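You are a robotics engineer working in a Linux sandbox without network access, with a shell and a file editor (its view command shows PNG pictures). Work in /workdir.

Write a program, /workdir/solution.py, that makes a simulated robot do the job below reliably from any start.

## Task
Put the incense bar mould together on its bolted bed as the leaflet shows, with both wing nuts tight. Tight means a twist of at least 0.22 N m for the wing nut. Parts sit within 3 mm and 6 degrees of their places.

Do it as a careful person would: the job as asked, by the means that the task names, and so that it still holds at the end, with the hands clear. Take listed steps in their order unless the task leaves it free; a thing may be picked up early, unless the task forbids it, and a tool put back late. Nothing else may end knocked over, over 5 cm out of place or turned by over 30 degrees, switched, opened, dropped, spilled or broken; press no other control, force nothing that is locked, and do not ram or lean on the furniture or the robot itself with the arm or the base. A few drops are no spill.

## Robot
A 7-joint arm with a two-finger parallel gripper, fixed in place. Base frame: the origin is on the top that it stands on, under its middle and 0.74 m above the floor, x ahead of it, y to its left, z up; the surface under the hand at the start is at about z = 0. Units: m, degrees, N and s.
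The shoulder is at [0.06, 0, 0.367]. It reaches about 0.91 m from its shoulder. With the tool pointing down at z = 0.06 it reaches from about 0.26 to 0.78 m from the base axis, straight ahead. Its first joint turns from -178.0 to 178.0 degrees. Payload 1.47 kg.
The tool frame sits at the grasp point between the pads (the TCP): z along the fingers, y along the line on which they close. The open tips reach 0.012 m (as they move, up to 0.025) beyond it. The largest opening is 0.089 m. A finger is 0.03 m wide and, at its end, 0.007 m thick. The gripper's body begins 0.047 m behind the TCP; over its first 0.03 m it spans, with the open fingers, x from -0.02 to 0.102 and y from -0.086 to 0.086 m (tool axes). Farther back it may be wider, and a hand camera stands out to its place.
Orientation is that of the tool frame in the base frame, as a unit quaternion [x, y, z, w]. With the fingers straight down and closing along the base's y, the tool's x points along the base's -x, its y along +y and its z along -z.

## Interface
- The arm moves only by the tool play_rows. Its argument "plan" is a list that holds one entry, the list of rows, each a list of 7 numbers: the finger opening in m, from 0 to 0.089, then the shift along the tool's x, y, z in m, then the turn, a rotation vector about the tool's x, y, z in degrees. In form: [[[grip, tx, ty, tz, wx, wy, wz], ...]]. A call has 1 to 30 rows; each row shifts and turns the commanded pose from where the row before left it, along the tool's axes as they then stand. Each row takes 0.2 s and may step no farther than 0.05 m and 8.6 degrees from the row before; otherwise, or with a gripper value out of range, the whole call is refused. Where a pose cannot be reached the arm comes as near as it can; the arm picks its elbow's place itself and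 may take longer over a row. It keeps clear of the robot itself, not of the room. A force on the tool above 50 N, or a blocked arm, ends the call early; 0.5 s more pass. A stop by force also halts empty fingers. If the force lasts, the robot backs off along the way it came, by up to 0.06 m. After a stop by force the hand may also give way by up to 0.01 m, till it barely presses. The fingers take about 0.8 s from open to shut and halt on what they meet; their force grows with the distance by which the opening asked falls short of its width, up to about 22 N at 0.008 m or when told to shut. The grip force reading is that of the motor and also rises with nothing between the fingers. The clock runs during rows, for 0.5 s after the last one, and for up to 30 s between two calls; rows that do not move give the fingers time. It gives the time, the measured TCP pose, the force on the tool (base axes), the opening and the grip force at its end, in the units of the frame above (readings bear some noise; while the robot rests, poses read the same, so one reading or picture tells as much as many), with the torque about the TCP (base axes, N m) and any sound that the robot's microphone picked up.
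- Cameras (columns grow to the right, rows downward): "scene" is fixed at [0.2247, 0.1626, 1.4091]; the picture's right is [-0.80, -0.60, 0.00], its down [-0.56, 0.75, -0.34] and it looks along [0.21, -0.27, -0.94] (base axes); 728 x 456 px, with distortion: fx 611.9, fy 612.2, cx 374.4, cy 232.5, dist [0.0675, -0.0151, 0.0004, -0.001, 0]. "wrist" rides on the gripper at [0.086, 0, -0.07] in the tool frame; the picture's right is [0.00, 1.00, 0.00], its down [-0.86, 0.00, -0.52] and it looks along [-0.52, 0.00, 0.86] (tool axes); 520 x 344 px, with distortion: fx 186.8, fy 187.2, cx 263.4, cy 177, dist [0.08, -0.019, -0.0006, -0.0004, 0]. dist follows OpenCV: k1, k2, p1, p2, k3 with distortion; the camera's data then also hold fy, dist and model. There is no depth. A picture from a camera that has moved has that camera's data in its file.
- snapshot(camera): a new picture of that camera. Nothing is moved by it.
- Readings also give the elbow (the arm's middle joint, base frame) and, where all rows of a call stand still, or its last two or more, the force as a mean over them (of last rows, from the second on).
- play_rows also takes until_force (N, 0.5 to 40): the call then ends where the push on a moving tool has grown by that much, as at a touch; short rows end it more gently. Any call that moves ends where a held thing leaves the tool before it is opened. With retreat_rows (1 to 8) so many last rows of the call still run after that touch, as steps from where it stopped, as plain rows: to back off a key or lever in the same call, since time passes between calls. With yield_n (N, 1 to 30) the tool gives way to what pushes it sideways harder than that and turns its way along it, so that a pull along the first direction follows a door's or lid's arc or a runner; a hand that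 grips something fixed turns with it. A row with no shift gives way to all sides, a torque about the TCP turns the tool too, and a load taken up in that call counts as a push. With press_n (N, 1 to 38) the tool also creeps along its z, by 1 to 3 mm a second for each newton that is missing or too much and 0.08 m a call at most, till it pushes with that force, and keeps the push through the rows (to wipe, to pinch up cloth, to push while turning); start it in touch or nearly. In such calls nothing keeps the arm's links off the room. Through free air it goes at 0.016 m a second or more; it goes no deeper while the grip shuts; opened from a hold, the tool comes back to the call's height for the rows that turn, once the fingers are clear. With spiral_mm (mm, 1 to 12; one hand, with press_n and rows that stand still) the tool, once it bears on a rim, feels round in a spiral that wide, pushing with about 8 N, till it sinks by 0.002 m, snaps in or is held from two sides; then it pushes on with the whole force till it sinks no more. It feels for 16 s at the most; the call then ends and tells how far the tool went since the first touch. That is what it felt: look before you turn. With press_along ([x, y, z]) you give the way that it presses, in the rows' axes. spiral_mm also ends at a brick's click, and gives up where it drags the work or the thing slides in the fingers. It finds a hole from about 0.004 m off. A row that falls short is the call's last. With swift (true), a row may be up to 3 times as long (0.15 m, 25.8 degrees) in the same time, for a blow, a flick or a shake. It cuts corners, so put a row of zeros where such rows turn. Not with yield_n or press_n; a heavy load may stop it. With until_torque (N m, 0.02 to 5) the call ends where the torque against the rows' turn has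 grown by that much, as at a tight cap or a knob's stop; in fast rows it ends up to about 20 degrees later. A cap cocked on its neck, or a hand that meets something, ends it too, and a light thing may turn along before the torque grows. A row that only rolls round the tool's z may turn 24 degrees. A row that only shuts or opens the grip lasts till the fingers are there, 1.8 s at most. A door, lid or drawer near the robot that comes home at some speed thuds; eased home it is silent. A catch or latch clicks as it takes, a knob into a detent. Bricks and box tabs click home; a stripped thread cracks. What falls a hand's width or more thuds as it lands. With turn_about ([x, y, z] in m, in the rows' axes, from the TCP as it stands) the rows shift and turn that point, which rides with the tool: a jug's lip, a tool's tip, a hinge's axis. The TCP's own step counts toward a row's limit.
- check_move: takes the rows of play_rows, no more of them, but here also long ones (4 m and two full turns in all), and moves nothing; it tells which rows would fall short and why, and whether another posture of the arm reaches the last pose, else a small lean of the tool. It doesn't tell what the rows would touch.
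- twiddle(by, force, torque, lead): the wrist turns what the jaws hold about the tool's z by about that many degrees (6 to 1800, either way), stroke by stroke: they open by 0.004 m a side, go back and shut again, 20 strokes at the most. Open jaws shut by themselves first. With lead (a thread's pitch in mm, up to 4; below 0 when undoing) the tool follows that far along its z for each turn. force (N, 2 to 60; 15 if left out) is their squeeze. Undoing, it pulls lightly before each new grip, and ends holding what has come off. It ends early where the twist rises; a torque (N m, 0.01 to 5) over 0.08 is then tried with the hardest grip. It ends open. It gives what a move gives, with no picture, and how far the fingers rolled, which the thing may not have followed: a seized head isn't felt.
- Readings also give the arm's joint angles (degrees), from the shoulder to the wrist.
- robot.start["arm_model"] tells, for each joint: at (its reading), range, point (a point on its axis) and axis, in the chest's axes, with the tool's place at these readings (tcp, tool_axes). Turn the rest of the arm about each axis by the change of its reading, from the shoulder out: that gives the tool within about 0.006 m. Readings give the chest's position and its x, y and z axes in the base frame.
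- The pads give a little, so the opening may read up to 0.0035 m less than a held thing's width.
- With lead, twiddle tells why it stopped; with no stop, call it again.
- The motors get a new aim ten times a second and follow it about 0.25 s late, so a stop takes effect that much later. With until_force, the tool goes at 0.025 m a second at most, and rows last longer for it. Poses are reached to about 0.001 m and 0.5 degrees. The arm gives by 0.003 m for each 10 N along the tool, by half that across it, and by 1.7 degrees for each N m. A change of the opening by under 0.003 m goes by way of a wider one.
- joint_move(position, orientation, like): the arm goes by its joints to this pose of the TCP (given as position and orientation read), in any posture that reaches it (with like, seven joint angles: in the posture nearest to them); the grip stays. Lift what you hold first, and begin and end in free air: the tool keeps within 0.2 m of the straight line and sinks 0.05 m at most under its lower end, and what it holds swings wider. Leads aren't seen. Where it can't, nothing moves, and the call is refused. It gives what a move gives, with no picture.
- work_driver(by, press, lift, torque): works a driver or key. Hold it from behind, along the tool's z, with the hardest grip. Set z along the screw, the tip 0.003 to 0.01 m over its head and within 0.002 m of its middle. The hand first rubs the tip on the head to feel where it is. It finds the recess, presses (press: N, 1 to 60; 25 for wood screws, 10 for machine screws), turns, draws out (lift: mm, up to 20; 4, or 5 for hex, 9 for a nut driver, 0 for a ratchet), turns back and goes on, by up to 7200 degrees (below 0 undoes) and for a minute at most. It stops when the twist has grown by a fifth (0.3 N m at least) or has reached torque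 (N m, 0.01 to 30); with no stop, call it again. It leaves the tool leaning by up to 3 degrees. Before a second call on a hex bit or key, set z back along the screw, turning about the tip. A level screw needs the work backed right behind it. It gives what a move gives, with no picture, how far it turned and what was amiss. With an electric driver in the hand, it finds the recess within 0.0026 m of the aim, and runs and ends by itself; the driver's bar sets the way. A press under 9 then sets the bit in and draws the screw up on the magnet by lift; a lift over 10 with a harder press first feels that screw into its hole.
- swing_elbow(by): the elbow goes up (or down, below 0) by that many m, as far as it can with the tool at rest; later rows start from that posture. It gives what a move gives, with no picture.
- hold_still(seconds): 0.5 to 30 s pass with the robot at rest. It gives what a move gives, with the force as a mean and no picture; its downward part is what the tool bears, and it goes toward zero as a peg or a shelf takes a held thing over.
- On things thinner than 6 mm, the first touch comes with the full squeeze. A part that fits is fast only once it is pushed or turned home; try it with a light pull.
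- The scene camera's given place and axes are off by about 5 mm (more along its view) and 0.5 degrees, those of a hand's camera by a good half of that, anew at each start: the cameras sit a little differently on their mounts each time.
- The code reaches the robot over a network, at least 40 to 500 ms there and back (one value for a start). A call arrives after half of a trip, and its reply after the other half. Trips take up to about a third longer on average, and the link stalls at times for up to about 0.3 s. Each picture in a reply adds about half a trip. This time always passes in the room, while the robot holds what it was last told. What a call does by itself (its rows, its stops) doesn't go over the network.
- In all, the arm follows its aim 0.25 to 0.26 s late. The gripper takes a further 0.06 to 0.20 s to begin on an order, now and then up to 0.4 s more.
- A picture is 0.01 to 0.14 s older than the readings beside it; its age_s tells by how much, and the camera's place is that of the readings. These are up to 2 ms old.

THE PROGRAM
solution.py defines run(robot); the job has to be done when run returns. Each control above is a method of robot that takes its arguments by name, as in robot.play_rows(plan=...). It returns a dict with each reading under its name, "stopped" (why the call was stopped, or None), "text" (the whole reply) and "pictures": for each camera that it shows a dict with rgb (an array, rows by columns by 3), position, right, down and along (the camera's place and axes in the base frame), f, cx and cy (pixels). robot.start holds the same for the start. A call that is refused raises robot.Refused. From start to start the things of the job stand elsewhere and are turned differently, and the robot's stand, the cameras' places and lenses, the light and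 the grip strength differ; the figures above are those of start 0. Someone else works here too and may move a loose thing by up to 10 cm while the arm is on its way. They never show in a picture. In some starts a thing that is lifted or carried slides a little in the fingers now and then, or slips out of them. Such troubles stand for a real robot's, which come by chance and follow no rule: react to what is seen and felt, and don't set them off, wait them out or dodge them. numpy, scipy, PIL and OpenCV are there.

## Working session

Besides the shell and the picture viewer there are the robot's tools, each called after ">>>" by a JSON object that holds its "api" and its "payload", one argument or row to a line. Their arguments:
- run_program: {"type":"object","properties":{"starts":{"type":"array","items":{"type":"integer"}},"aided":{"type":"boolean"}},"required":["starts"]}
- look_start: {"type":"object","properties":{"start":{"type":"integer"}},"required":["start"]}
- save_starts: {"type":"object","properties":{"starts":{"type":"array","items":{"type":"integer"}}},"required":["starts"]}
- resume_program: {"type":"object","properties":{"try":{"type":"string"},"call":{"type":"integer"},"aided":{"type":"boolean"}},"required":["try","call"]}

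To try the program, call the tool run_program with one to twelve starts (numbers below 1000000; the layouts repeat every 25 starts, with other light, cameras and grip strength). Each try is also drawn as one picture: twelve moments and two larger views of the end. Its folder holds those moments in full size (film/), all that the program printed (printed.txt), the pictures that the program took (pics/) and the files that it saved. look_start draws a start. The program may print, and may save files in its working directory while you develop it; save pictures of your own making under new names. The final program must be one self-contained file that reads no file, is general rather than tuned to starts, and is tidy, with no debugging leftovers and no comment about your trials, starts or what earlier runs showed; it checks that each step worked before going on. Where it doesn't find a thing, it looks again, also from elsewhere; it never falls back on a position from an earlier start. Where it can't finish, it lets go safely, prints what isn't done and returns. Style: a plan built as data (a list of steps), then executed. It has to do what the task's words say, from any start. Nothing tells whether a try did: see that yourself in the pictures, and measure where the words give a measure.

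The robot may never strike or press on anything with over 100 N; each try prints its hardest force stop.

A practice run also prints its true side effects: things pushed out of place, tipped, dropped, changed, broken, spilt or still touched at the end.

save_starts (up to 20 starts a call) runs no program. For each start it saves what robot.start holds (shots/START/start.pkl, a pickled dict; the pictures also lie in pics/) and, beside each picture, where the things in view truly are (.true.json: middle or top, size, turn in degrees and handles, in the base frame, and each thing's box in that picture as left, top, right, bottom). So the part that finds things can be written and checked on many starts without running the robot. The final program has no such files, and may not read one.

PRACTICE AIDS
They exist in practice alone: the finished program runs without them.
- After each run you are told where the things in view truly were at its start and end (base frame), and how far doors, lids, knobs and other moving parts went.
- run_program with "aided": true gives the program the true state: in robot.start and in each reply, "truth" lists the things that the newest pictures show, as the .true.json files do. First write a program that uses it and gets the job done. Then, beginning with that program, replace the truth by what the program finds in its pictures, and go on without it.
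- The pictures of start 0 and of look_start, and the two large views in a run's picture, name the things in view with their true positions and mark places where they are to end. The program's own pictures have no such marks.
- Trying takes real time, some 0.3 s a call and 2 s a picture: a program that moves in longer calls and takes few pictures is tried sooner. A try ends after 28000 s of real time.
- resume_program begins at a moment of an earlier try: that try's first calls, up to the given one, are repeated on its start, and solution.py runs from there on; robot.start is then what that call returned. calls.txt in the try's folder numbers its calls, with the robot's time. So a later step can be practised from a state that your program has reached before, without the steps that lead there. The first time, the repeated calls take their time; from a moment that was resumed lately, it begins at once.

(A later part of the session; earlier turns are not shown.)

>>> {"api": "run_program", "payload": {
  "starts": [203,206,212,218,221,224,235,2041,3007,45019]
}}

```text
start 203: the program ran to its end; ended at 1028 s after 508 calls; force stops 0; side effects: none; picture: runs/037_start203/film.png
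truly, at the start (base frame, m): mould liner middle [0.214, -0.429, 0.017], turned -179.0 degrees; end comb middle [0.505, -0.418, 0.015], turned 66.0 degrees; end comb middle [0.457, -0.139, 0.015], turned 179.0 degrees; mould wall middle [0.677, -0.231, 0.023], turned -177.0 degrees; mould wall middle [0.678, -0.262, 0.023], turned -177.0 degrees; mould wall middle [0.68, -0.292, 0.023], turned -177.0 degrees; mould wall middle [0.681, -0.323, 0.023], turned -177.0 degrees; rammer middle [0.594, -0.102, 0.024], turned 144.0 degrees; rammer middle [0.685, -0.401, 0.032], turned -177.0 degrees; rammer middle [0.688, -0.441, 0.032], turned -177.0 degrees; press bar middle [0.116, -0.204, 0.006], turned -151.0 degrees; wing nut middle [0.371, -0.118, 0.011], turned -159.0 degrees; wing nut middle [0.205, -0.366, 0.011], turned 19.0 degrees; mould leaflet middle [0.419, -0.577, 0.133], turned 179.0 degrees; square incense bar middle [-0.06, -0.407, 0.008], turned -90.0 degrees; square incense bar middle [-0.06, -0.454, 0.008], turned -90.0 degrees
truly, at the end (base frame, m): mould liner middle [0.435, -0.27, 0.015], turned 0.0 degrees; end comb middle [0.34, -0.27, 0.033], turned 180.0 degrees; end comb middle [0.53, -0.27, 0.033], turned 0.0 degrees; mould wall middle [0.434, -0.279, 0.033], turned -180.0 degrees; mould wall middle [0.435, -0.261, 0.033], turned -180.0 degrees; mould wall middle [0.434, -0.296, 0.033], turned 180.0 degrees; mould wall middle [0.434, -0.243, 0.033], turned 0.0 degrees; rammer middle [0.434, -0.288, 0.042], turned 180.0 degrees; rammer middle [0.434, -0.252, 0.042], turned 180.0 degrees; rammer middle [0.434, -0.27, 0.042], turned -180.0 degrees; press bar middle [0.436, -0.271, 0.082], turned 180.0 degrees; wing nut middle [0.435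, -0.214, 0.099], turned -154.0 degrees; wing nut middle [0.435, -0.326, 0.099], turned -162.0 degrees; mould leaflet middle [0.419, -0.577, 0.133], turned 179.0 degrees; liner rest middle [0.214, -0.429, 0.007], turned -179.0 degrees; parts rack middle [0.682, -0.336, 0.009], turned -177.0 degrees
truly, parts that move: brown mailer right inner wall turns from 90 (shut) to 0 (open) degrees: -0 at the start, -0 to -0 on the way, -0 at the end; brown mailer right wall top turns from 90 (shut) to 0 (open) degrees: -0 at the start, -0 to -0 on the way, -0 at the end
Done: liner on the pins.
Done: first end comb, teeth inwards.
Done: second end comb, teeth inwards.
Done: first wall in its slots.
Done: second wall in its slots.
Done: third wall in its slots.
Done: fourth wall in its slots.
Done: first rammer between the walls.
Setback: the part has slipped in the fingers or out of them.
Done: second rammer between the walls.
Done: third rammer between the walls.
Done: press bar on the studs.
Setback: the wing nut is not where it was.
Done: first wing nut, tight.
Done: second wing nut, tight.

start 206: the program ran to its end; ended at 933 s after 560 calls; force stops 0; side effects: none; picture: runs/037_start206/film.png
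truly, at the start (base frame, m): mould liner middle [0.418, 0.172, 0.017], turned -94.0 degrees; end comb middle [0.264, 0.193, 0.015], turned -69.0 degrees; end comb middle [0.398, 0.334, 0.015], turned -101.0 degrees; mould wall middle [0.163, 0.664, 0.023], turned -93.0 degrees; mould wall middle [0.194, 0.662, 0.023], turned -93.0 degrees; mould wall middle [0.225, 0.66, 0.023], turned -93.0 degrees; mould wall middle [0.256, 0.658, 0.023], turned -93.0 degrees; rammer middle [0.294, 0.656, 0.032], turned -93.0 degrees; rammer middle [0.334, 0.654, 0.032], turned -93.0 degrees; rammer middle [0.374, 0.651, 0.032], turned -93.0 degrees; press bar middle [0.282, 0.072, 0.006], turned -74.0 degrees; wing nut middle [0.432, 0.404, 0.011], turned 87.0 degrees; wing nut middle [0.113, 0.339, 0.011], turned -172.0 degrees
truly, at the end (base frame, m): mould liner middle [0.27, 0.386, 0.015], turned 90.0 degrees; end comb middle [0.27, 0.48, 0.033], turned 90.0 degrees; end comb middle [0.27, 0.29, 0.033], turned -90.0 degrees; mould wall middle [0.261, 0.384, 0.033], turned -90.0 degrees; mould wall middle [0.296, 0.385, 0.033], turned -90.0 degrees; mould wall middle [0.279, 0.385, 0.033], turned -90.0 degrees; mould wall middle [0.244, 0.384, 0.033], turned -90.0 degrees; rammer middle [0.271, 0.384, 0.042], turned -90.0 degrees; rammer middle [0.288, 0.386, 0.042], turned -90.0 degrees; rammer middle [0.252, 0.385, 0.042], turned -90.0 degrees; press bar middle [0.269, 0.386, 0.082], turned 90.0 degrees; wing nut middle [0.214, 0.385, 0.099], turned 129.0 degrees; wing nut middle [0.326, 0.385, 0.099], turned 20.0 degrees; mould leaflet middle [0.575, 0.384, 0.133], turned -92.0 degrees; liner rest middle [0.418, 0.172, 0.007], turned -94.0 degrees; parts rack middle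 [0.268, 0.657, 0.009], turned -93.0 degrees
truly, parts that move: brown mailer right inner wall turns from 90 (shut) to 0 (open) degrees: -0 at the start, -0 to -0 on the way, -0 at the end; brown mailer right wall top turns from 90 (shut) to 0 (open) degrees: -0 at the start, -0 to -0 on the way, -0 at the end
Done: liner on the pins.
Done: first end comb, teeth inwards.
Done: second end comb, teeth inwards.
Done: first wall in its slots.
Done: second wall in its slots.
Done: third wall in its slots.
Done: fourth wall in its slots.
Done: first rammer between the walls.
Done: second rammer between the walls.
Done: third rammer between the walls.
Done: press bar on the studs.
Setback: the part has slipped in the fingers or out of them.
Done: first wing nut, tight.
Done: second wing nut, tight.

start 212: the program ran to its end; ended at 1216 s after 602 calls; force stops 0; side effects: none; picture: runs/037_start212/film.png
truly, at the start (base frame, m): mould liner middle [0.418, -0.178, 0.017], turned -139.0 degrees; end comb middle [0.553, -0.018, 0.015], turned 78.0 degrees; end comb middle [0.359, 0.252, 0.015], turned -151.0 degrees; mould wall middle [0.598, 0.313, 0.023], turned -123.0 degrees; mould wall middle [0.624, 0.296, 0.023], turned -123.0 degrees; mould wall middle [0.65, 0.279, 0.023], turned -123.0 degrees; mould wall middle [0.676, 0.263, 0.023], turned -123.0 degrees; rammer middle [0.708, 0.242, 0.032], turned -123.0 degrees; rammer middle [0.411, 0.179, 0.024], turned 50.0 degrees; rammer middle [0.894, 0.106, 0.024], turned 67.0 degrees; press bar middle [0.262, -0.128, 0.006], turned -113.0 degrees; wing nut middle [0.279, -0.025, 0.011], turned 158.0 degrees; parts rack middle [0.686, 0.256, 0.009], turned -123.0 degrees
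truly, at the end (base frame, m): mould liner middle [0.463, 0.082, 0.015], turned 45.0 degrees; end comb middle [0.531, 0.148, 0.033], turned 45.0 degrees; end comb middle [0.396, 0.013, 0.033], turned -135.0 degrees; mould wall middle [0.469, 0.074, 0.033], turned -135.0 degrees; mould wall middle [0.457, 0.087, 0.033], turned -135.0 degrees; mould wall middle [0.482, 0.062, 0.033], turned -135.0 degrees; mould wall middle [0.444, 0.099, 0.033], turned -135.0 degrees; rammer middle [0.451, 0.095, 0.042], turned -135.0 degrees; rammer middle [0.475, 0.068, 0.042], turned 45.0 degrees; rammer middle [0.463, 0.08, 0.042], turned 45.0 degrees; press bar middle [0.462, 0.081, 0.082], turned -135.0 degrees; wing nut middle [0.503, 0.042, 0.099], turned -132.0 degrees; wing nut middle [0.424, 0.121, 0.099], turned 75.0 degrees; mould leaflet middle [0.674, -0.141, 0.133], turned -134.0 degrees; liner rest middle [0.418, -0.178, 0.007], turned -139.0 degrees; parts rack middle [0.685, 0.256, 0.009], turned -123.0 degrees
truly, parts that move: brown mailer right inner wall turns from 90 (shut) to 0 (open) degrees: -0 at the start, -0 to -0 on the way, -0 at the end; brown mailer right wall top turns from 90 (shut) to 0 (open) degrees: -0 at the start, -0 to -0 on the way, -0 at the end; brown mailer right outer wall turns from 90 (shut) to 0 (open) degrees: -0 at the start, -0 to -0 on the way, -0 at the end; brown mailer right lid wing turns from 90 (shut) to 0 (open) degrees: 0 at the start, 0 to 0 on the way, 0 at the end; brown mailer right front ear turns from 90 (shut) to 0 (open) degrees: -0 at the start, -0 to -0 on the way, -0 at the end
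Done: liner on the pins.
Done: first end comb, teeth inwards.
Done: second end comb, teeth inwards.
Done: first wall in its slots.
Done: second wall in its slots.
Done: third wall in its slots.
Done: fourth wall in its slots.
Done: first rammer between the walls.
Done: second rammer between the walls.
Done: third rammer between the walls.
Done: press bar on the studs.
Done: first wing nut, tight.
Done: second wing nut, tight.

start 218: the program ran to its end; ended at 865 s after 480 calls; force stops 0; side effects: none; picture: runs/037_start218/film.png
truly, at the start (base frame, m): mould liner middle [0.177, -0.418, 0.017], turned -172.0 degrees; end comb middle [0.353, -0.085, 0.015], turned -88.0 degrees; end comb middle [0.473, -0.124, 0.015], turned -156.0 degrees; mould wall middle [0.685, -0.16, 0.023], turned 178.0 degrees; mould wall middle [0.683, -0.191, 0.023], turned 178.0 degrees; mould wall middle [0.682, -0.222, 0.023], turned 178.0 degrees; mould wall middle [0.681, -0.253, 0.023], turned 178.0 degrees; rammer middle [0.679, -0.291, 0.032], turned 178.0 degrees; rammer middle [0.494, -0.381, 0.024], turned 170.0 degrees; rammer middle [0.676, -0.371, 0.032], turned 178.0 degrees; press bar middle [0.174, -0.262, 0.006], turned -174.0 degrees; wing nut middle [0.348, -0.395, 0.011], turned -141.0 degrees; wing nut middle [0.245, -0.241, 0.011], turned 36.0 degrees; mould leaflet middle [0.435, -0.584, 0.133], turned 180.0 degrees
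truly, at the end (base frame, m): mould liner middle [0.436, -0.27, 0.015], turned 0.0 degrees; end comb middle [0.53, -0.269, 0.033], turned -1.0 degrees; end comb middle [0.34, -0.27, 0.033], turned -180.0 degrees; mould wall middle [0.434, -0.279, 0.033], turned -180.0 degrees; mould wall middle [0.434, -0.26, 0.033], turned -180.0 degrees; mould wall middle [0.434, -0.243, 0.033], turned -180.0 degrees; mould wall middle [0.434, -0.296, 0.033], turned -180.0 degrees; rammer middle [0.436, -0.252, 0.042], turned -180.0 degrees; rammer middle [0.435, -0.288, 0.042], turned -180.0 degrees; rammer middle [0.434, -0.27, 0.042], turned 180.0 degrees; press bar middle [0.435, -0.269, 0.082], turned -180.0 degrees; wing nut middle [0.435, -0.326, 0.099], turned -162.0 degrees; wing nut middle [0.435, -0.214, 0.099], turned 29.0 degrees; mould leaflet middle [0.435, -0.584, 0.133], turned 180.0 degrees; parts rack middle [0.68, -0.265, 0.009], turned 177.0 degrees; liner rest middle [0.177, -0.418, 0.007], turned -172.0 degrees
truly, parts that move: brown mailer right inner wall turns from 90 (shut) to 0 (open) degrees: -0 at the start, -0 to -0 on the way, -0 at the end; brown mailer right wall top turns from 90 (shut) to 0 (open) degrees: -0 at the start, -0 to -0 on the way, -0 at the end
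Done: liner on the pins.
Done: first end comb, teeth inwards.
Setback: the end comb is not where it was.
Done: second end comb, teeth inwards.
Done: first wall in its slots.
Done: second wall in its slots.
Done: third wall in its slots.
Done: fourth wall in its slots.
Done: first rammer between the walls.
Done: second rammer between the walls.
Done: third rammer between the walls.
Done: press bar on the studs.
Done: first wing nut, tight.
Done: second wing nut, tight.

start 221: the program ran to its end; ended at 971 s after 508 calls; force stops 0; side effects: none; picture: runs/037_start221/film.png
truly, at the start (base frame, m): mould liner middle [0.265, -0.425, 0.017], turned -180.0 degrees; end comb middle [0.439, -0.139, 0.015], turned -101.0 degrees; end comb middle [0.429, -0.399, 0.015], turned 43.0 degrees; mould wall middle [0.754, -0.117, 0.023], turned 173.0 degrees; mould wall middle [0.75, -0.148, 0.023], turned 173.0 degrees; mould wall middle [0.747, -0.178, 0.023], turned 173.0 degrees; mould wall middle [0.743, -0.209, 0.023], turned 173.0 degrees; rammer middle [0.589, -0.42, 0.024], turned -166.0 degrees; rammer middle [0.733, -0.286, 0.032], turned 173.0 degrees; rammer middle [0.728, -0.326, 0.032], turned 173.0 degrees; press bar middle [0.25, -0.299, 0.006], turned -163.0 degrees; wing nut middle [0.308, -0.15, 0.011], turned 163.0 degrees; wing nut middle [0.324, -0.206, 0.011], turned -148.0 degrees
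truly, at the end (base frame, m): mould liner middle [0.486, -0.27, 0.015], turned 0.0 degrees; end comb middle [0.39, -0.27, 0.033], turned 180.0 degrees; end comb middle [0.58, -0.27, 0.033], turned 0.0 degrees; mould wall middle [0.484, -0.261, 0.033], turned -180.0 degrees; mould wall middle [0.485, -0.296, 0.033], turned -180.0 degrees; mould wall middle [0.485, -0.279, 0.033], turned 180.0 degrees; mould wall middle [0.484, -0.243, 0.033], turned -180.0 degrees; rammer middle [0.485, -0.288, 0.042], turned -180.0 degrees; rammer middle [0.484, -0.252, 0.042], turned -180.0 degrees; rammer middle [0.484, -0.271, 0.042], turned 180.0 degrees; press bar middle [0.485, -0.271, 0.082], turned -180.0 degrees; wing nut middle [0.485, -0.326, 0.099], turned -162.0 degrees; wing nut middle [0.485, -0.214, 0.099], turned -151.0 degrees; mould leaflet middle [0.485, -0.584, 0.133], turned -180.0 degrees; liner rest middle [0.265, -0.425, 0.007], turned -180.0 degrees; parts rack middle [0.741, -0.221, 0.009], turned 173.0 degrees
truly, parts that move: brown mailer right inner wall turns from 90 (shut) to 0 (open) degrees: -0 at the start, -0 to -0 on the way, -0 at the end; brown mailer right wall top turns from 90 (shut) to 0 (open) degrees: -0 at the start, -0 to -0 on the way, -0 at the end
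Done: liner on the pins.
Done: first end comb, teeth inwards.
Done: second end comb, teeth inwards.
Done: first wall in its slots.
Done: second wall in its slots.
Done: third wall in its slots.
Done: fourth wall in its slots.
Done: first rammer between the walls.
Done: second rammer between the walls.
Done: third rammer between the walls.
Done: press bar on the studs.
Done: first wing nut, tight.
Done: second wing nut, tight.

start 224: the program ran to its end; ended at 917 s after 497 calls; force stops 0; side effects: none; picture: runs/037_start224/film.png
truly, at the start (base frame, m): mould liner middle [0.435, 0.169, 0.017], turned -87.0 degrees; end comb middle [0.419, 0.369, 0.015], turned -143.0 degrees; end comb middle [0.282, 0.142, 0.015], turned -153.0 degrees; mould wall middle [0.198, 0.641, 0.023], turned -93.0 degrees; mould wall middle [0.229, 0.64, 0.023], turned -93.0 degrees; mould wall middle [0.26, 0.638, 0.023], turned -93.0 degrees; mould wall middle [0.291, 0.637, 0.023], turned -93.0 degrees; rammer middle [0.329, 0.635, 0.032], turned -93.0 degrees; rammer middle [0.369, 0.633, 0.032], turned -93.0 degrees; rammer middle [0.409, 0.631, 0.032], turned -93.0 degrees; press bar middle [0.272, 0.031, 0.006], turned -98.0 degrees; wing nut middle [0.36, 0.232, 0.011], turned -83.0 degrees; wing nut middle [0.297, 0.214, 0.011], turned -150.0 degrees
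truly, at the end (base frame, m): mould liner middle [0.27, 0.385, 0.015], turned 90.0 degrees; end comb middle [0.27, 0.48, 0.033], turned 90.0 degrees; end comb middle [0.27, 0.29, 0.033], turned -90.0 degrees; mould wall middle [0.278, 0.385, 0.033], turned -90.0 degrees; mould wall middle [0.243, 0.384, 0.033], turned -90.0 degrees; mould wall middle [0.261, 0.386, 0.033], turned -90.0 degrees; mould wall middle [0.296, 0.384, 0.033], turned -90.0 degrees; rammer middle [0.287, 0.386, 0.042], turned -90.0 degrees; rammer middle [0.253, 0.385, 0.042], turned -90.0 degrees; rammer middle [0.27, 0.385, 0.042], turned -90.0 degrees; press bar middle [0.27, 0.384, 0.082], turned -90.0 degrees; wing nut middle [0.214, 0.385, 0.099], turned -54.0 degrees; wing nut middle [0.326, 0.385, 0.099], turned -66.0 degrees; mould leaflet middle [0.584, 0.385, 0.133], turned -90.0 degrees; liner rest middle [0.435, 0.169, 0.007], turned -87.0 degrees; parts rack middle [0.303, 0.636, 0.009], turned -93.0 degrees
truly, parts that move: brown mailer right inner wall turns from 90 (shut) to 0 (open) degrees: -0 at the start, -0 to -0 on the way, -0 at the end
Done: liner on the pins.
Done: first end comb, teeth inwards.
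Done: second end comb, teeth inwards.
Done: first wall in its slots.
Done: second wall in its slots.
Done: third wall in its slots.
Done: fourth wall in its slots.
Done: first rammer between the walls.
Done: second rammer between the walls.
Done: third rammer between the walls.
Done: press bar on the studs.
Done: first wing nut, tight.
Done: second wing nut, tight.

start 235: the program ran to its end; ended at 944 s after 499 calls; force stops 0; side effects: none; picture: runs/037_start235/film.png
truly, at the start (base frame, m): mould liner middle [0.363, -0.231, 0.017], turned -139.0 degrees; end comb middle [0.276, 0.141, 0.015], turned 21.0 degrees; end comb middle [0.272, -0.133, 0.015], turned 11.0 degrees; mould wall middle [0.553, 0.32, 0.023], turned -137.0 degrees; mould wall middle [0.574, 0.297, 0.023], turned -137.0 degrees; mould wall middle [0.595, 0.275, 0.023], turned -137.0 degrees; mould wall middle [0.616, 0.252, 0.023], turned -137.0 degrees; rammer middle [0.642, 0.224, 0.032], turned -137.0 degrees; rammer middle [0.67, 0.195, 0.032], turned -137.0 degrees; rammer middle [0.511, -0.081, 0.024], turned -151.0 degrees; press bar middle [0.195, -0.032, 0.006], turned -147.0 degrees; wing nut middle [0.6, 0.035, 0.011], turned -21.0 degrees; wing nut middle [0.269, 0.05, 0.011], turned -162.0 degrees; mould leaflet middle [0.65, -0.164, 0.133], turned -135.0 degrees
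truly, at the end (base frame, m): mould liner middle [0.428, 0.046, 0.015], turned 45.0 degrees; end comb middle [0.495, 0.113, 0.033], turned 44.0 degrees; end comb middle [0.36, -0.021, 0.033], turned -135.0 degrees; mould wall middle [0.433, 0.039, 0.033], turned -135.0 degrees; mould wall middle [0.446, 0.027, 0.033], turned -135.0 degrees; mould wall middle [0.408, 0.064, 0.033], turned -135.0 degrees; mould wall middle [0.421, 0.052, 0.033], turned -135.0 degrees; rammer middle [0.427, 0.045, 0.042], turned -135.0 degrees; rammer middle [0.415, 0.059, 0.042], turned -135.0 degrees; rammer middle [0.44, 0.033, 0.042], turned -135.0 degrees; press bar middle [0.428, 0.045, 0.082], turned -135.0 degrees; wing nut middle [0.388, 0.085, 0.099], turned 74.0 degrees; wing nut middle [0.467, 0.006, 0.099], turned -120.0 degrees; mould leaflet middle [0.65, -0.164, 0.133], turned -135.0 degrees; liner rest middle [0.363, -0.231, 0.007], turned -139.0 degrees; parts rack middle [0.625, 0.243, 0.009], turned -137.0 degrees
truly, parts that move: brown mailer right inner wall turns from 90 (shut) to 0 (open) degrees: -0 at the start, -0 to -0 on the way, -0 at the end
Done: liner on the pins.
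Done: first end comb, teeth inwards.
Done: second end comb, teeth inwards.
Done: first wall in its slots.
Done: second wall in its slots.
Done: third wall in its slots.
Done: fourth wall in its slots.
Done: first rammer between the walls.
Done: second rammer between the walls.
Done: third rammer between the walls.
Done: press bar on the studs.
Done: first wing nut, tight.
Done: second wing nut, tight.

start 2041: the program ran to its end; ended at 922 s after 454 calls; force stops 0; side effects: none; picture: runs/037_start2041/film.png
truly, at the start (base frame, m): mould liner middle [0.236, -0.385, 0.017], turned -177.0 degrees; end comb middle [0.531, -0.356, 0.015], turned 83.0 degrees; end comb middle [0.305, -0.071, 0.015], turned 133.0 degrees; mould wall middle [0.69, -0.147, 0.023], turned -174.0 degrees; mould wall middle [0.693, -0.178, 0.023], turned -174.0 degrees; mould wall middle [0.696, -0.209, 0.023], turned -174.0 degrees; mould wall middle [0.7, -0.24, 0.023], turned -174.0 degrees; rammer middle [0.479, -0.033, 0.024], turned -130.0 degrees; rammer middle [0.708, -0.317, 0.032], turned -174.0 degrees; rammer middle [0.712, -0.357, 0.032], turned -174.0 degrees; press bar middle [0.172, -0.147, 0.006], turned -170.0 degrees; wing nut middle [0.093, -0.227, 0.011], turned 83.0 degrees; wing nut middle [0.236, -0.174, 0.011], turned -175.0 degrees; mould leaflet middle [0.435, -0.534, 0.133], turned 180.0 degrees
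truly, at the end (base frame, m): mould liner middle [0.435, -0.22, 0.015], turned -180.0 degrees; end comb middle [0.34, -0.22, 0.033], turned 180.0 degrees; end comb middle [0.53, -0.22, 0.033], turned 0.0 degrees; mould wall middle [0.435, -0.229, 0.033], turned 180.0 degrees; mould wall middle [0.435, -0.193, 0.033], turned -180.0 degrees; mould wall middle [0.434, -0.211, 0.033], turned 180.0 degrees; mould wall middle [0.434, -0.246, 0.033], turned 180.0 degrees; rammer middle [0.434, -0.237, 0.042], turned 180.0 degrees; rammer middle [0.434, -0.201, 0.042], turned -180.0 degrees; rammer middle [0.434, -0.22, 0.041], turned 180.0 degrees; press bar middle [0.436, -0.221, 0.082], turned -180.0 degrees; wing nut middle [0.435, -0.276, 0.099], turned -159.0 degrees; wing nut middle [0.435, -0.164, 0.099], turned -148.0 degrees; mould leaflet middle [0.435, -0.534, 0.133], turned 180.0 degrees; liner rest middle [0.236, -0.385, 0.007], turned -177.0 degrees; parts rack middle [0.701, -0.252, 0.009], turned -174.0 degrees
truly, parts that move: brown mailer right inner wall turns from 90 (shut) to 0 (open) degrees: -0 at the start, -0 to -0 on the way, -0 at the end
Done: liner on the pins.
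Done: first end comb, teeth inwards.
Done: second end comb, teeth inwards.
Done: first wall in its slots.
Done: second wall in its slots.
Done: third wall in its slots.
Done: fourth wall in its slots.
Done: first rammer between the walls.
Done: second rammer between the walls.
Done: third rammer between the walls.
Done: press bar on the studs.
Done: first wing nut, tight.
Done: second wing nut, tight.

start 3007: the program ran to its end; ended at 940 s after 520 calls; force stops 0; side effects: none; picture: runs/037_start3007/film.png
truly, at the start (base frame, m): mould liner middle [0.065, -0.425, 0.017], turned 180.0 degrees; end comb middle [0.075, -0.336, 0.015], turned -154.0 degrees; end comb middle [0.22, -0.08, 0.015], turned 157.0 degrees; mould wall middle [0.575, -0.234, 0.023], turned 180.0 degrees; mould wall middle [0.575, -0.265, 0.023], turned 180.0 degrees; mould wall middle [0.575, -0.296, 0.023], turned 180.0 degrees; mould wall middle [0.575, -0.327, 0.023], turned 180.0 degrees; rammer middle [0.575, -0.365, 0.032], turned 180.0 degrees; rammer middle [0.575, -0.405, 0.032], turned 180.0 degrees; rammer middle [0.575, -0.445, 0.032], turned 180.0 degrees; press bar middle [-0.034, -0.207, 0.006], turned 153.0 degrees; wing nut middle [-0.001, -0.511, 0.011], turned 81.0 degrees; wing nut middle [0.253, -0.391, 0.011], turned -103.0 degrees; mould leaflet middle [0.285, -0.584, 0.133], turned 180.0 degrees
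truly, at the end (base frame, m): mould liner middle [0.286, -0.27, 0.015], turned 180.0 degrees; end comb middle [0.38, -0.27, 0.033], turned 0.0 degrees; end comb middle [0.19, -0.27, 0.033], turned 180.0 degrees; mould wall middle [0.285, -0.296, 0.033], turned 180.0 degrees; mould wall middle [0.284, -0.279, 0.033], turned 180.0 degrees; mould wall middle [0.285, -0.261, 0.033], turned 180.0 degrees; mould wall middle [0.284, -0.243, 0.033], turned 180.0 degrees; rammer middle [0.286, -0.288, 0.042], turned 180.0 degrees; rammer middle [0.285, -0.251, 0.042], turned 180.0 degrees; rammer middle [0.285, -0.27, 0.042], turned 180.0 degrees; press bar middle [0.284, -0.271, 0.082], turned 180.0 degrees; wing nut middle [0.285, -0.326, 0.099], turned -177.0 degrees; wing nut middle [0.285, -0.214, 0.099], turned 1.0 degrees; mould leaflet middle [0.285, -0.584, 0.133], turned 180.0 degrees; liner rest middle [0.065, -0.425, 0.007], turned -180.0 degrees; parts rack middle [0.575, -0.34, 0.009], turned 180.0 degrees
truly, parts that move: brown mailer right inner wall turns from 90 (shut) to 0 (open) degrees: -0 at the start, -0 to -0 on the way, -0 at the end
Done: liner on the pins.
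Done: first end comb, teeth inwards.
Done: second end comb, teeth inwards.
Done: first wall in its slots.
Done: second wall in its slots.
Done: third wall in its slots.
Done: fourth wall in its slots.
Done: first rammer between the walls.
Done: second rammer between the walls.
Done: third rammer between the walls.
Done: press bar on the studs.
Done: first wing nut, tight.
Done: second wing nut, tight.

start 45019: the program ran to its end; ended at 1062 s after 519 calls; force stops 0; side effects: none; picture: runs/037_start45019/film.png
truly, at the start (base frame, m): mould liner middle [0.187, -0.425, 0.017], turned -180.0 degrees; end comb middle [0.176, -0.359, 0.015], turned 87.0 degrees; end comb middle [0.379, -0.079, 0.015], turned -99.0 degrees; mould wall middle [0.64, -0.236, 0.023], turned -171.0 degrees; mould wall middle [0.645, -0.267, 0.023], turned -171.0 degrees; mould wall middle [0.65, -0.297, 0.023], turned -171.0 degrees; mould wall middle [0.655, -0.328, 0.023], turned -171.0 degrees; rammer middle [0.531, -0.136, 0.024], turned -169.0 degrees; rammer middle [0.48, -0.413, 0.024], turned -34.0 degrees; rammer middle [0.674, -0.444, 0.032], turned -171.0 degrees; press bar middle [0.061, -0.267, 0.006], turned -154.0 degrees; wing nut middle [0.039, -0.425, 0.011], turned 156.0 degrees; wing nut middle [0.337, -0.148, 0.011], turned -126.0 degrees; mould leaflet middle [0.385, -0.584, 0.133], turned 180.0 degrees
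truly, at the end (base frame, m): mould liner middle [0.385, -0.27, 0.015], turned -180.0 degrees; end comb middle [0.48, -0.27, 0.033], turned 0.0 degrees; end comb middle [0.29, -0.27, 0.033], turned 180.0 degrees; mould wall middle [0.384, -0.279, 0.033], turned 180.0 degrees; mould wall middle [0.385, -0.296, 0.033], turned 180.0 degrees; mould wall middle [0.384, -0.261, 0.033], turned 180.0 degrees; mould wall middle [0.384, -0.243, 0.033], turned 180.0 degrees; rammer middle [0.385, -0.252, 0.042], turned -180.0 degrees; rammer middle [0.384, -0.288, 0.042], turned 0.0 degrees; rammer middle [0.384, -0.27, 0.042], turned 180.0 degrees; press bar middle [0.384, -0.269, 0.082], turned -180.0 degrees; wing nut middle [0.385, -0.214, 0.099], turned 23.0 degrees; wing nut middle [0.385, -0.326, 0.099], turned -2.0 degrees; mould leaflet middle [0.385, -0.584, 0.133], turned 180.0 degrees; liner rest middle [0.187, -0.425, 0.007], turned -180.0 degrees; parts rack middle [0.657, -0.339, 0.009], turned -171.0 degrees
truly, parts that move: brown mailer right inner wall turns from 90 (shut) to 0 (open) degrees: -0 at the start, -0 to -0 on the way, -0 at the end
Done: liner on the pins.
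Done: first end comb, teeth inwards.
Done: second end comb, teeth inwards.
Done: first wall in its slots.
Done: second wall in its slots.
Done: third wall in its slots.
Done: fourth wall in its slots.
Done: first rammer between the walls.
Done: second rammer between the walls.
Done: third rammer between the walls.
Done: press bar on the studs.
Done: first wing nut, tight.
Done: second wing nut, tight.
```

```bash
cd /workdir && md5sum solution.py dev/final_037.py && wc -l solution.py && ls -d runs/037* && ls runs/037_start203 && for d in runs/037*; do echo "== $d"; tail -n 8 $d/printed.txt; done
```

```text
6a6d1db870d40ceddbc5f1418918ec98  solution.py
6a6d1db870d40ceddbc5f1418918ec98  dev/final_037.py
1995 solution.py
runs/037_start203
runs/037_start2041
runs/037_start206
runs/037_start212
runs/037_start218
runs/037_start221
runs/037_start224
runs/037_start235
runs/037_start3007
runs/037_start45019
calls.txt
film
film.png
pics
printed.txt
solution.py
== runs/037_start203
Done: first rammer between the walls.
Setback: the part has slipped in the fingers or out of them.
Done: second rammer between the walls.
Done: third rammer between the walls.
Done: press bar on the studs.
Setback: the wing nut is not where it was.
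Done: first wing nut, tight.
Done: second wing nut, tight.
== runs/037_start2041
Done: third wall in its slots.
Done: fourth wall in its slots.
Done: first rammer between the walls.
Done: second rammer between the walls.
Done: third rammer between the walls.
Done: press bar on the studs.
Done: first wing nut, tight.
Done: second wing nut, tight.
== runs/037_start206
Done: fourth wall in its slots.
Done: first rammer between the walls.
Done: second rammer between the walls.
Done: third rammer between the walls.
Done: press bar on the studs.
Setback: the part has slipped in the fingers or out of them.
Done: first wing nut, tight.
Done: second wing nut, tight.
== runs/037_start212
Done: third wall in its slots.
Done: fourth wall in its slots.
Done: first rammer between the walls.
Done: second rammer between the walls.
Done: third rammer between the walls.
Done: press bar on the studs.
Done: first wing nut, tight.
Done: second wing nut, tight.
== runs/037_start218
Done: third wall in its slots.
Done: fourth wall in its slots.
Done: first rammer between the walls.
Done: second rammer between the walls.
Done: third rammer between the walls.
Done: press bar on the studs.
Done: first wing nut, tight.
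Done: second wing nut, tight.
== runs/037_start221
Done: third wall in its slots.
Done: fourth wall in its slots.
Done: first rammer between the walls.
Done: second rammer between the walls.
Done: third rammer between the walls.
Done: press bar on the studs.
Done: first wing nut, tight.
Done: second wing nut, tight.
== runs/037_start224
Done: third wall in its slots.
Done: fourth wall in its slots.
Done: first rammer between the walls.
Done: second rammer between the walls.
Done: third rammer between the walls.
Done: press bar on the studs.
Done: first wing nut, tight.
Done: second wing nut, tight.
== runs/037_start235
Done: third wall in its slots.
Done: fourth wall in its slots.
Done: first rammer between the walls.
Done: second rammer between the walls.
Done: third rammer between the walls.
Done: press bar on the studs.
Done: first wing nut, tight.
Done: second wing nut, tight.
== runs/037_start3007
Done: third wall in its slots.
Done: fourth wall in its slots.
Done: first rammer between the walls.
Done: second rammer between the walls.
Done: third rammer between the walls.
Done: press bar on the studs.
Done: first wing nut, tight.
Done: second wing nut, tight.
== runs/037_start45019
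Done: third wall in its slots.
Done: fourth wall in its slots.
Done: first rammer between the walls.
Done: second rammer between the walls.
Done: third rammer between the walls.
Done: press bar on the studs.
Done: first wing nut, tight.
Done: second wing nut, tight.
```

```bash
cd /workdir && grep -nE "open\(|pickle|np\.load|np\.save|imwrite|imread|truth|^import|^from" solution.py; python3 -m py_compile solution.py && echo compiled
```

```text
7:import itertools
8:from dataclasses import dataclass, field
10:import cv2
11:import numpy as np
12:from scipy import ndimage
13:from scipy.optimize import least_squares
14:from scipy.spatial import cKDTree
15:from scipy.spatial.transform import Rotation
compiled
```

View /workdir/runs/037_start203/film.png

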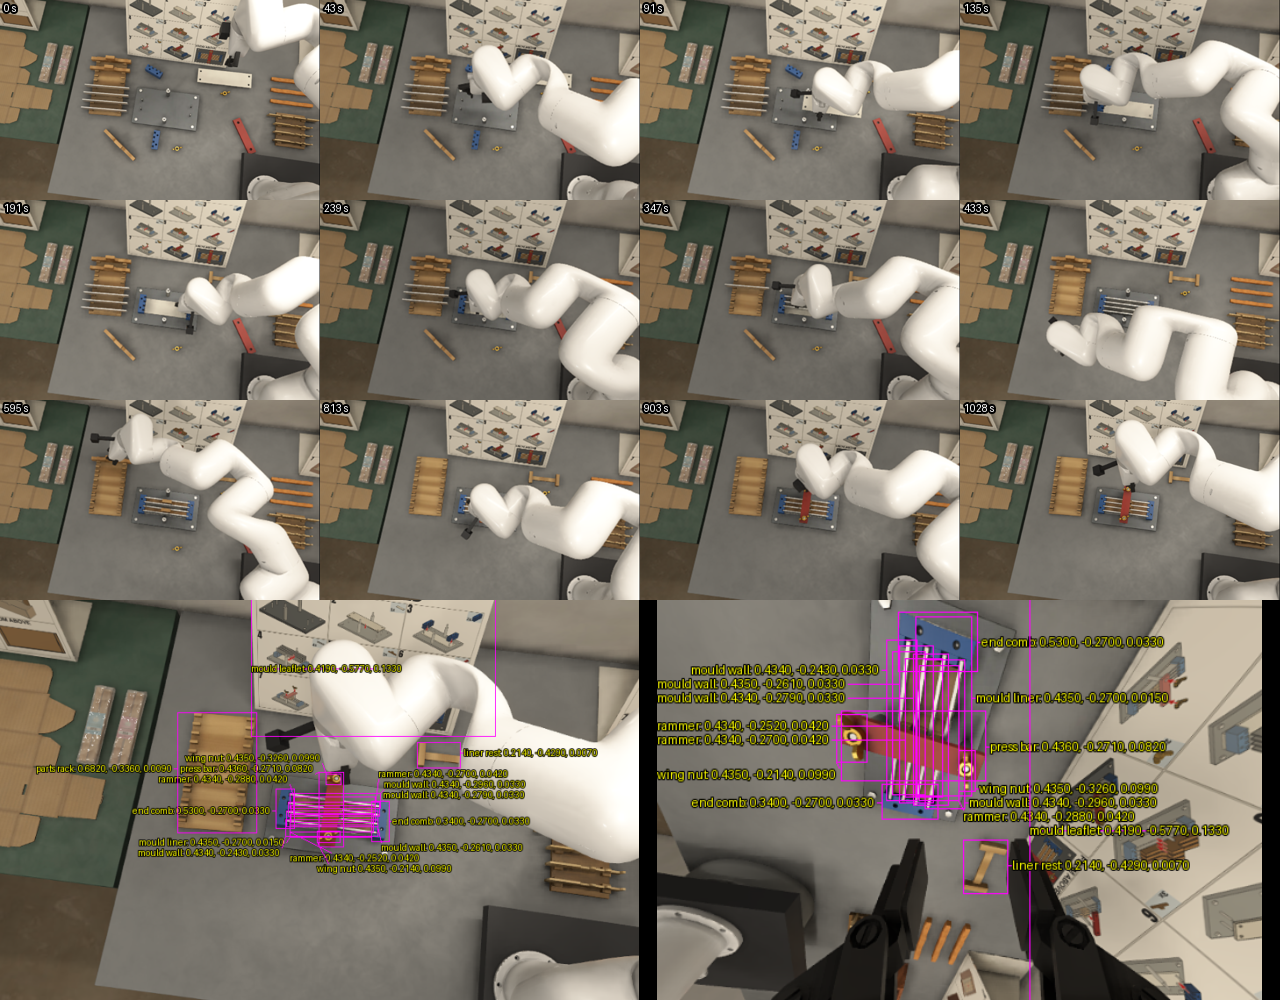

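View /workdir/runs/037_start206/film.png

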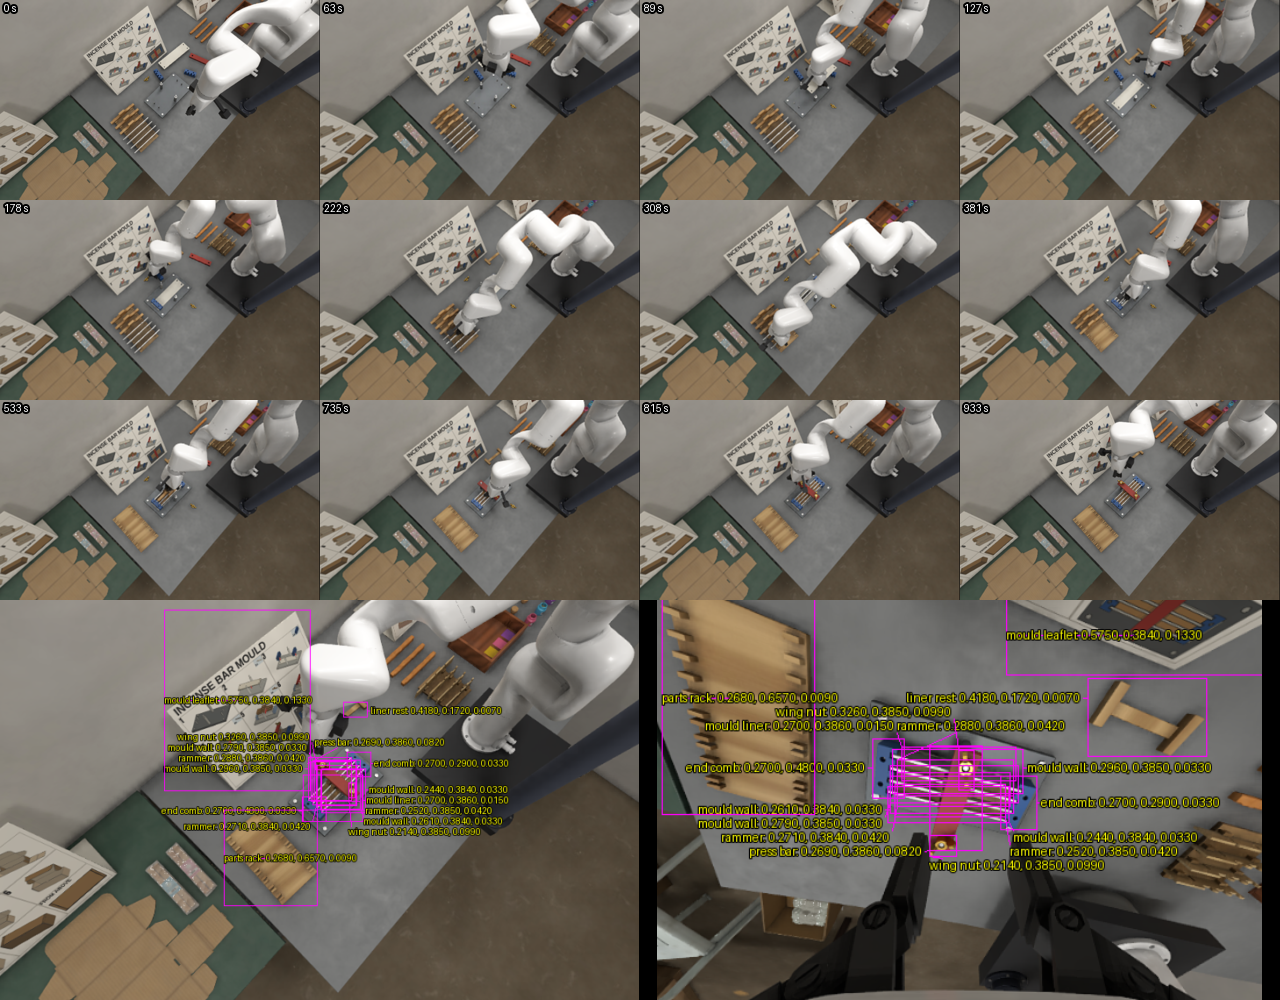

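```bash
cd /workdir && grep -H -v "^Done" runs/037*/printed.txt; md5sum runs/037*/solution.py | cut -c1-32 | sort | uniq -c
```

```text
runs/037_start203/printed.txt:Setback: the part has slipped in the fingers or out of them.
runs/037_start203/printed.txt:Setback: the wing nut is not where it was.
runs/037_start206/printed.txt:Setback: the part has slipped in the fingers or out of them.
runs/037_start218/printed.txt:Setback: the end comb is not where it was.
     10 6a6d1db870d40ceddbc5f1418918ec98
```

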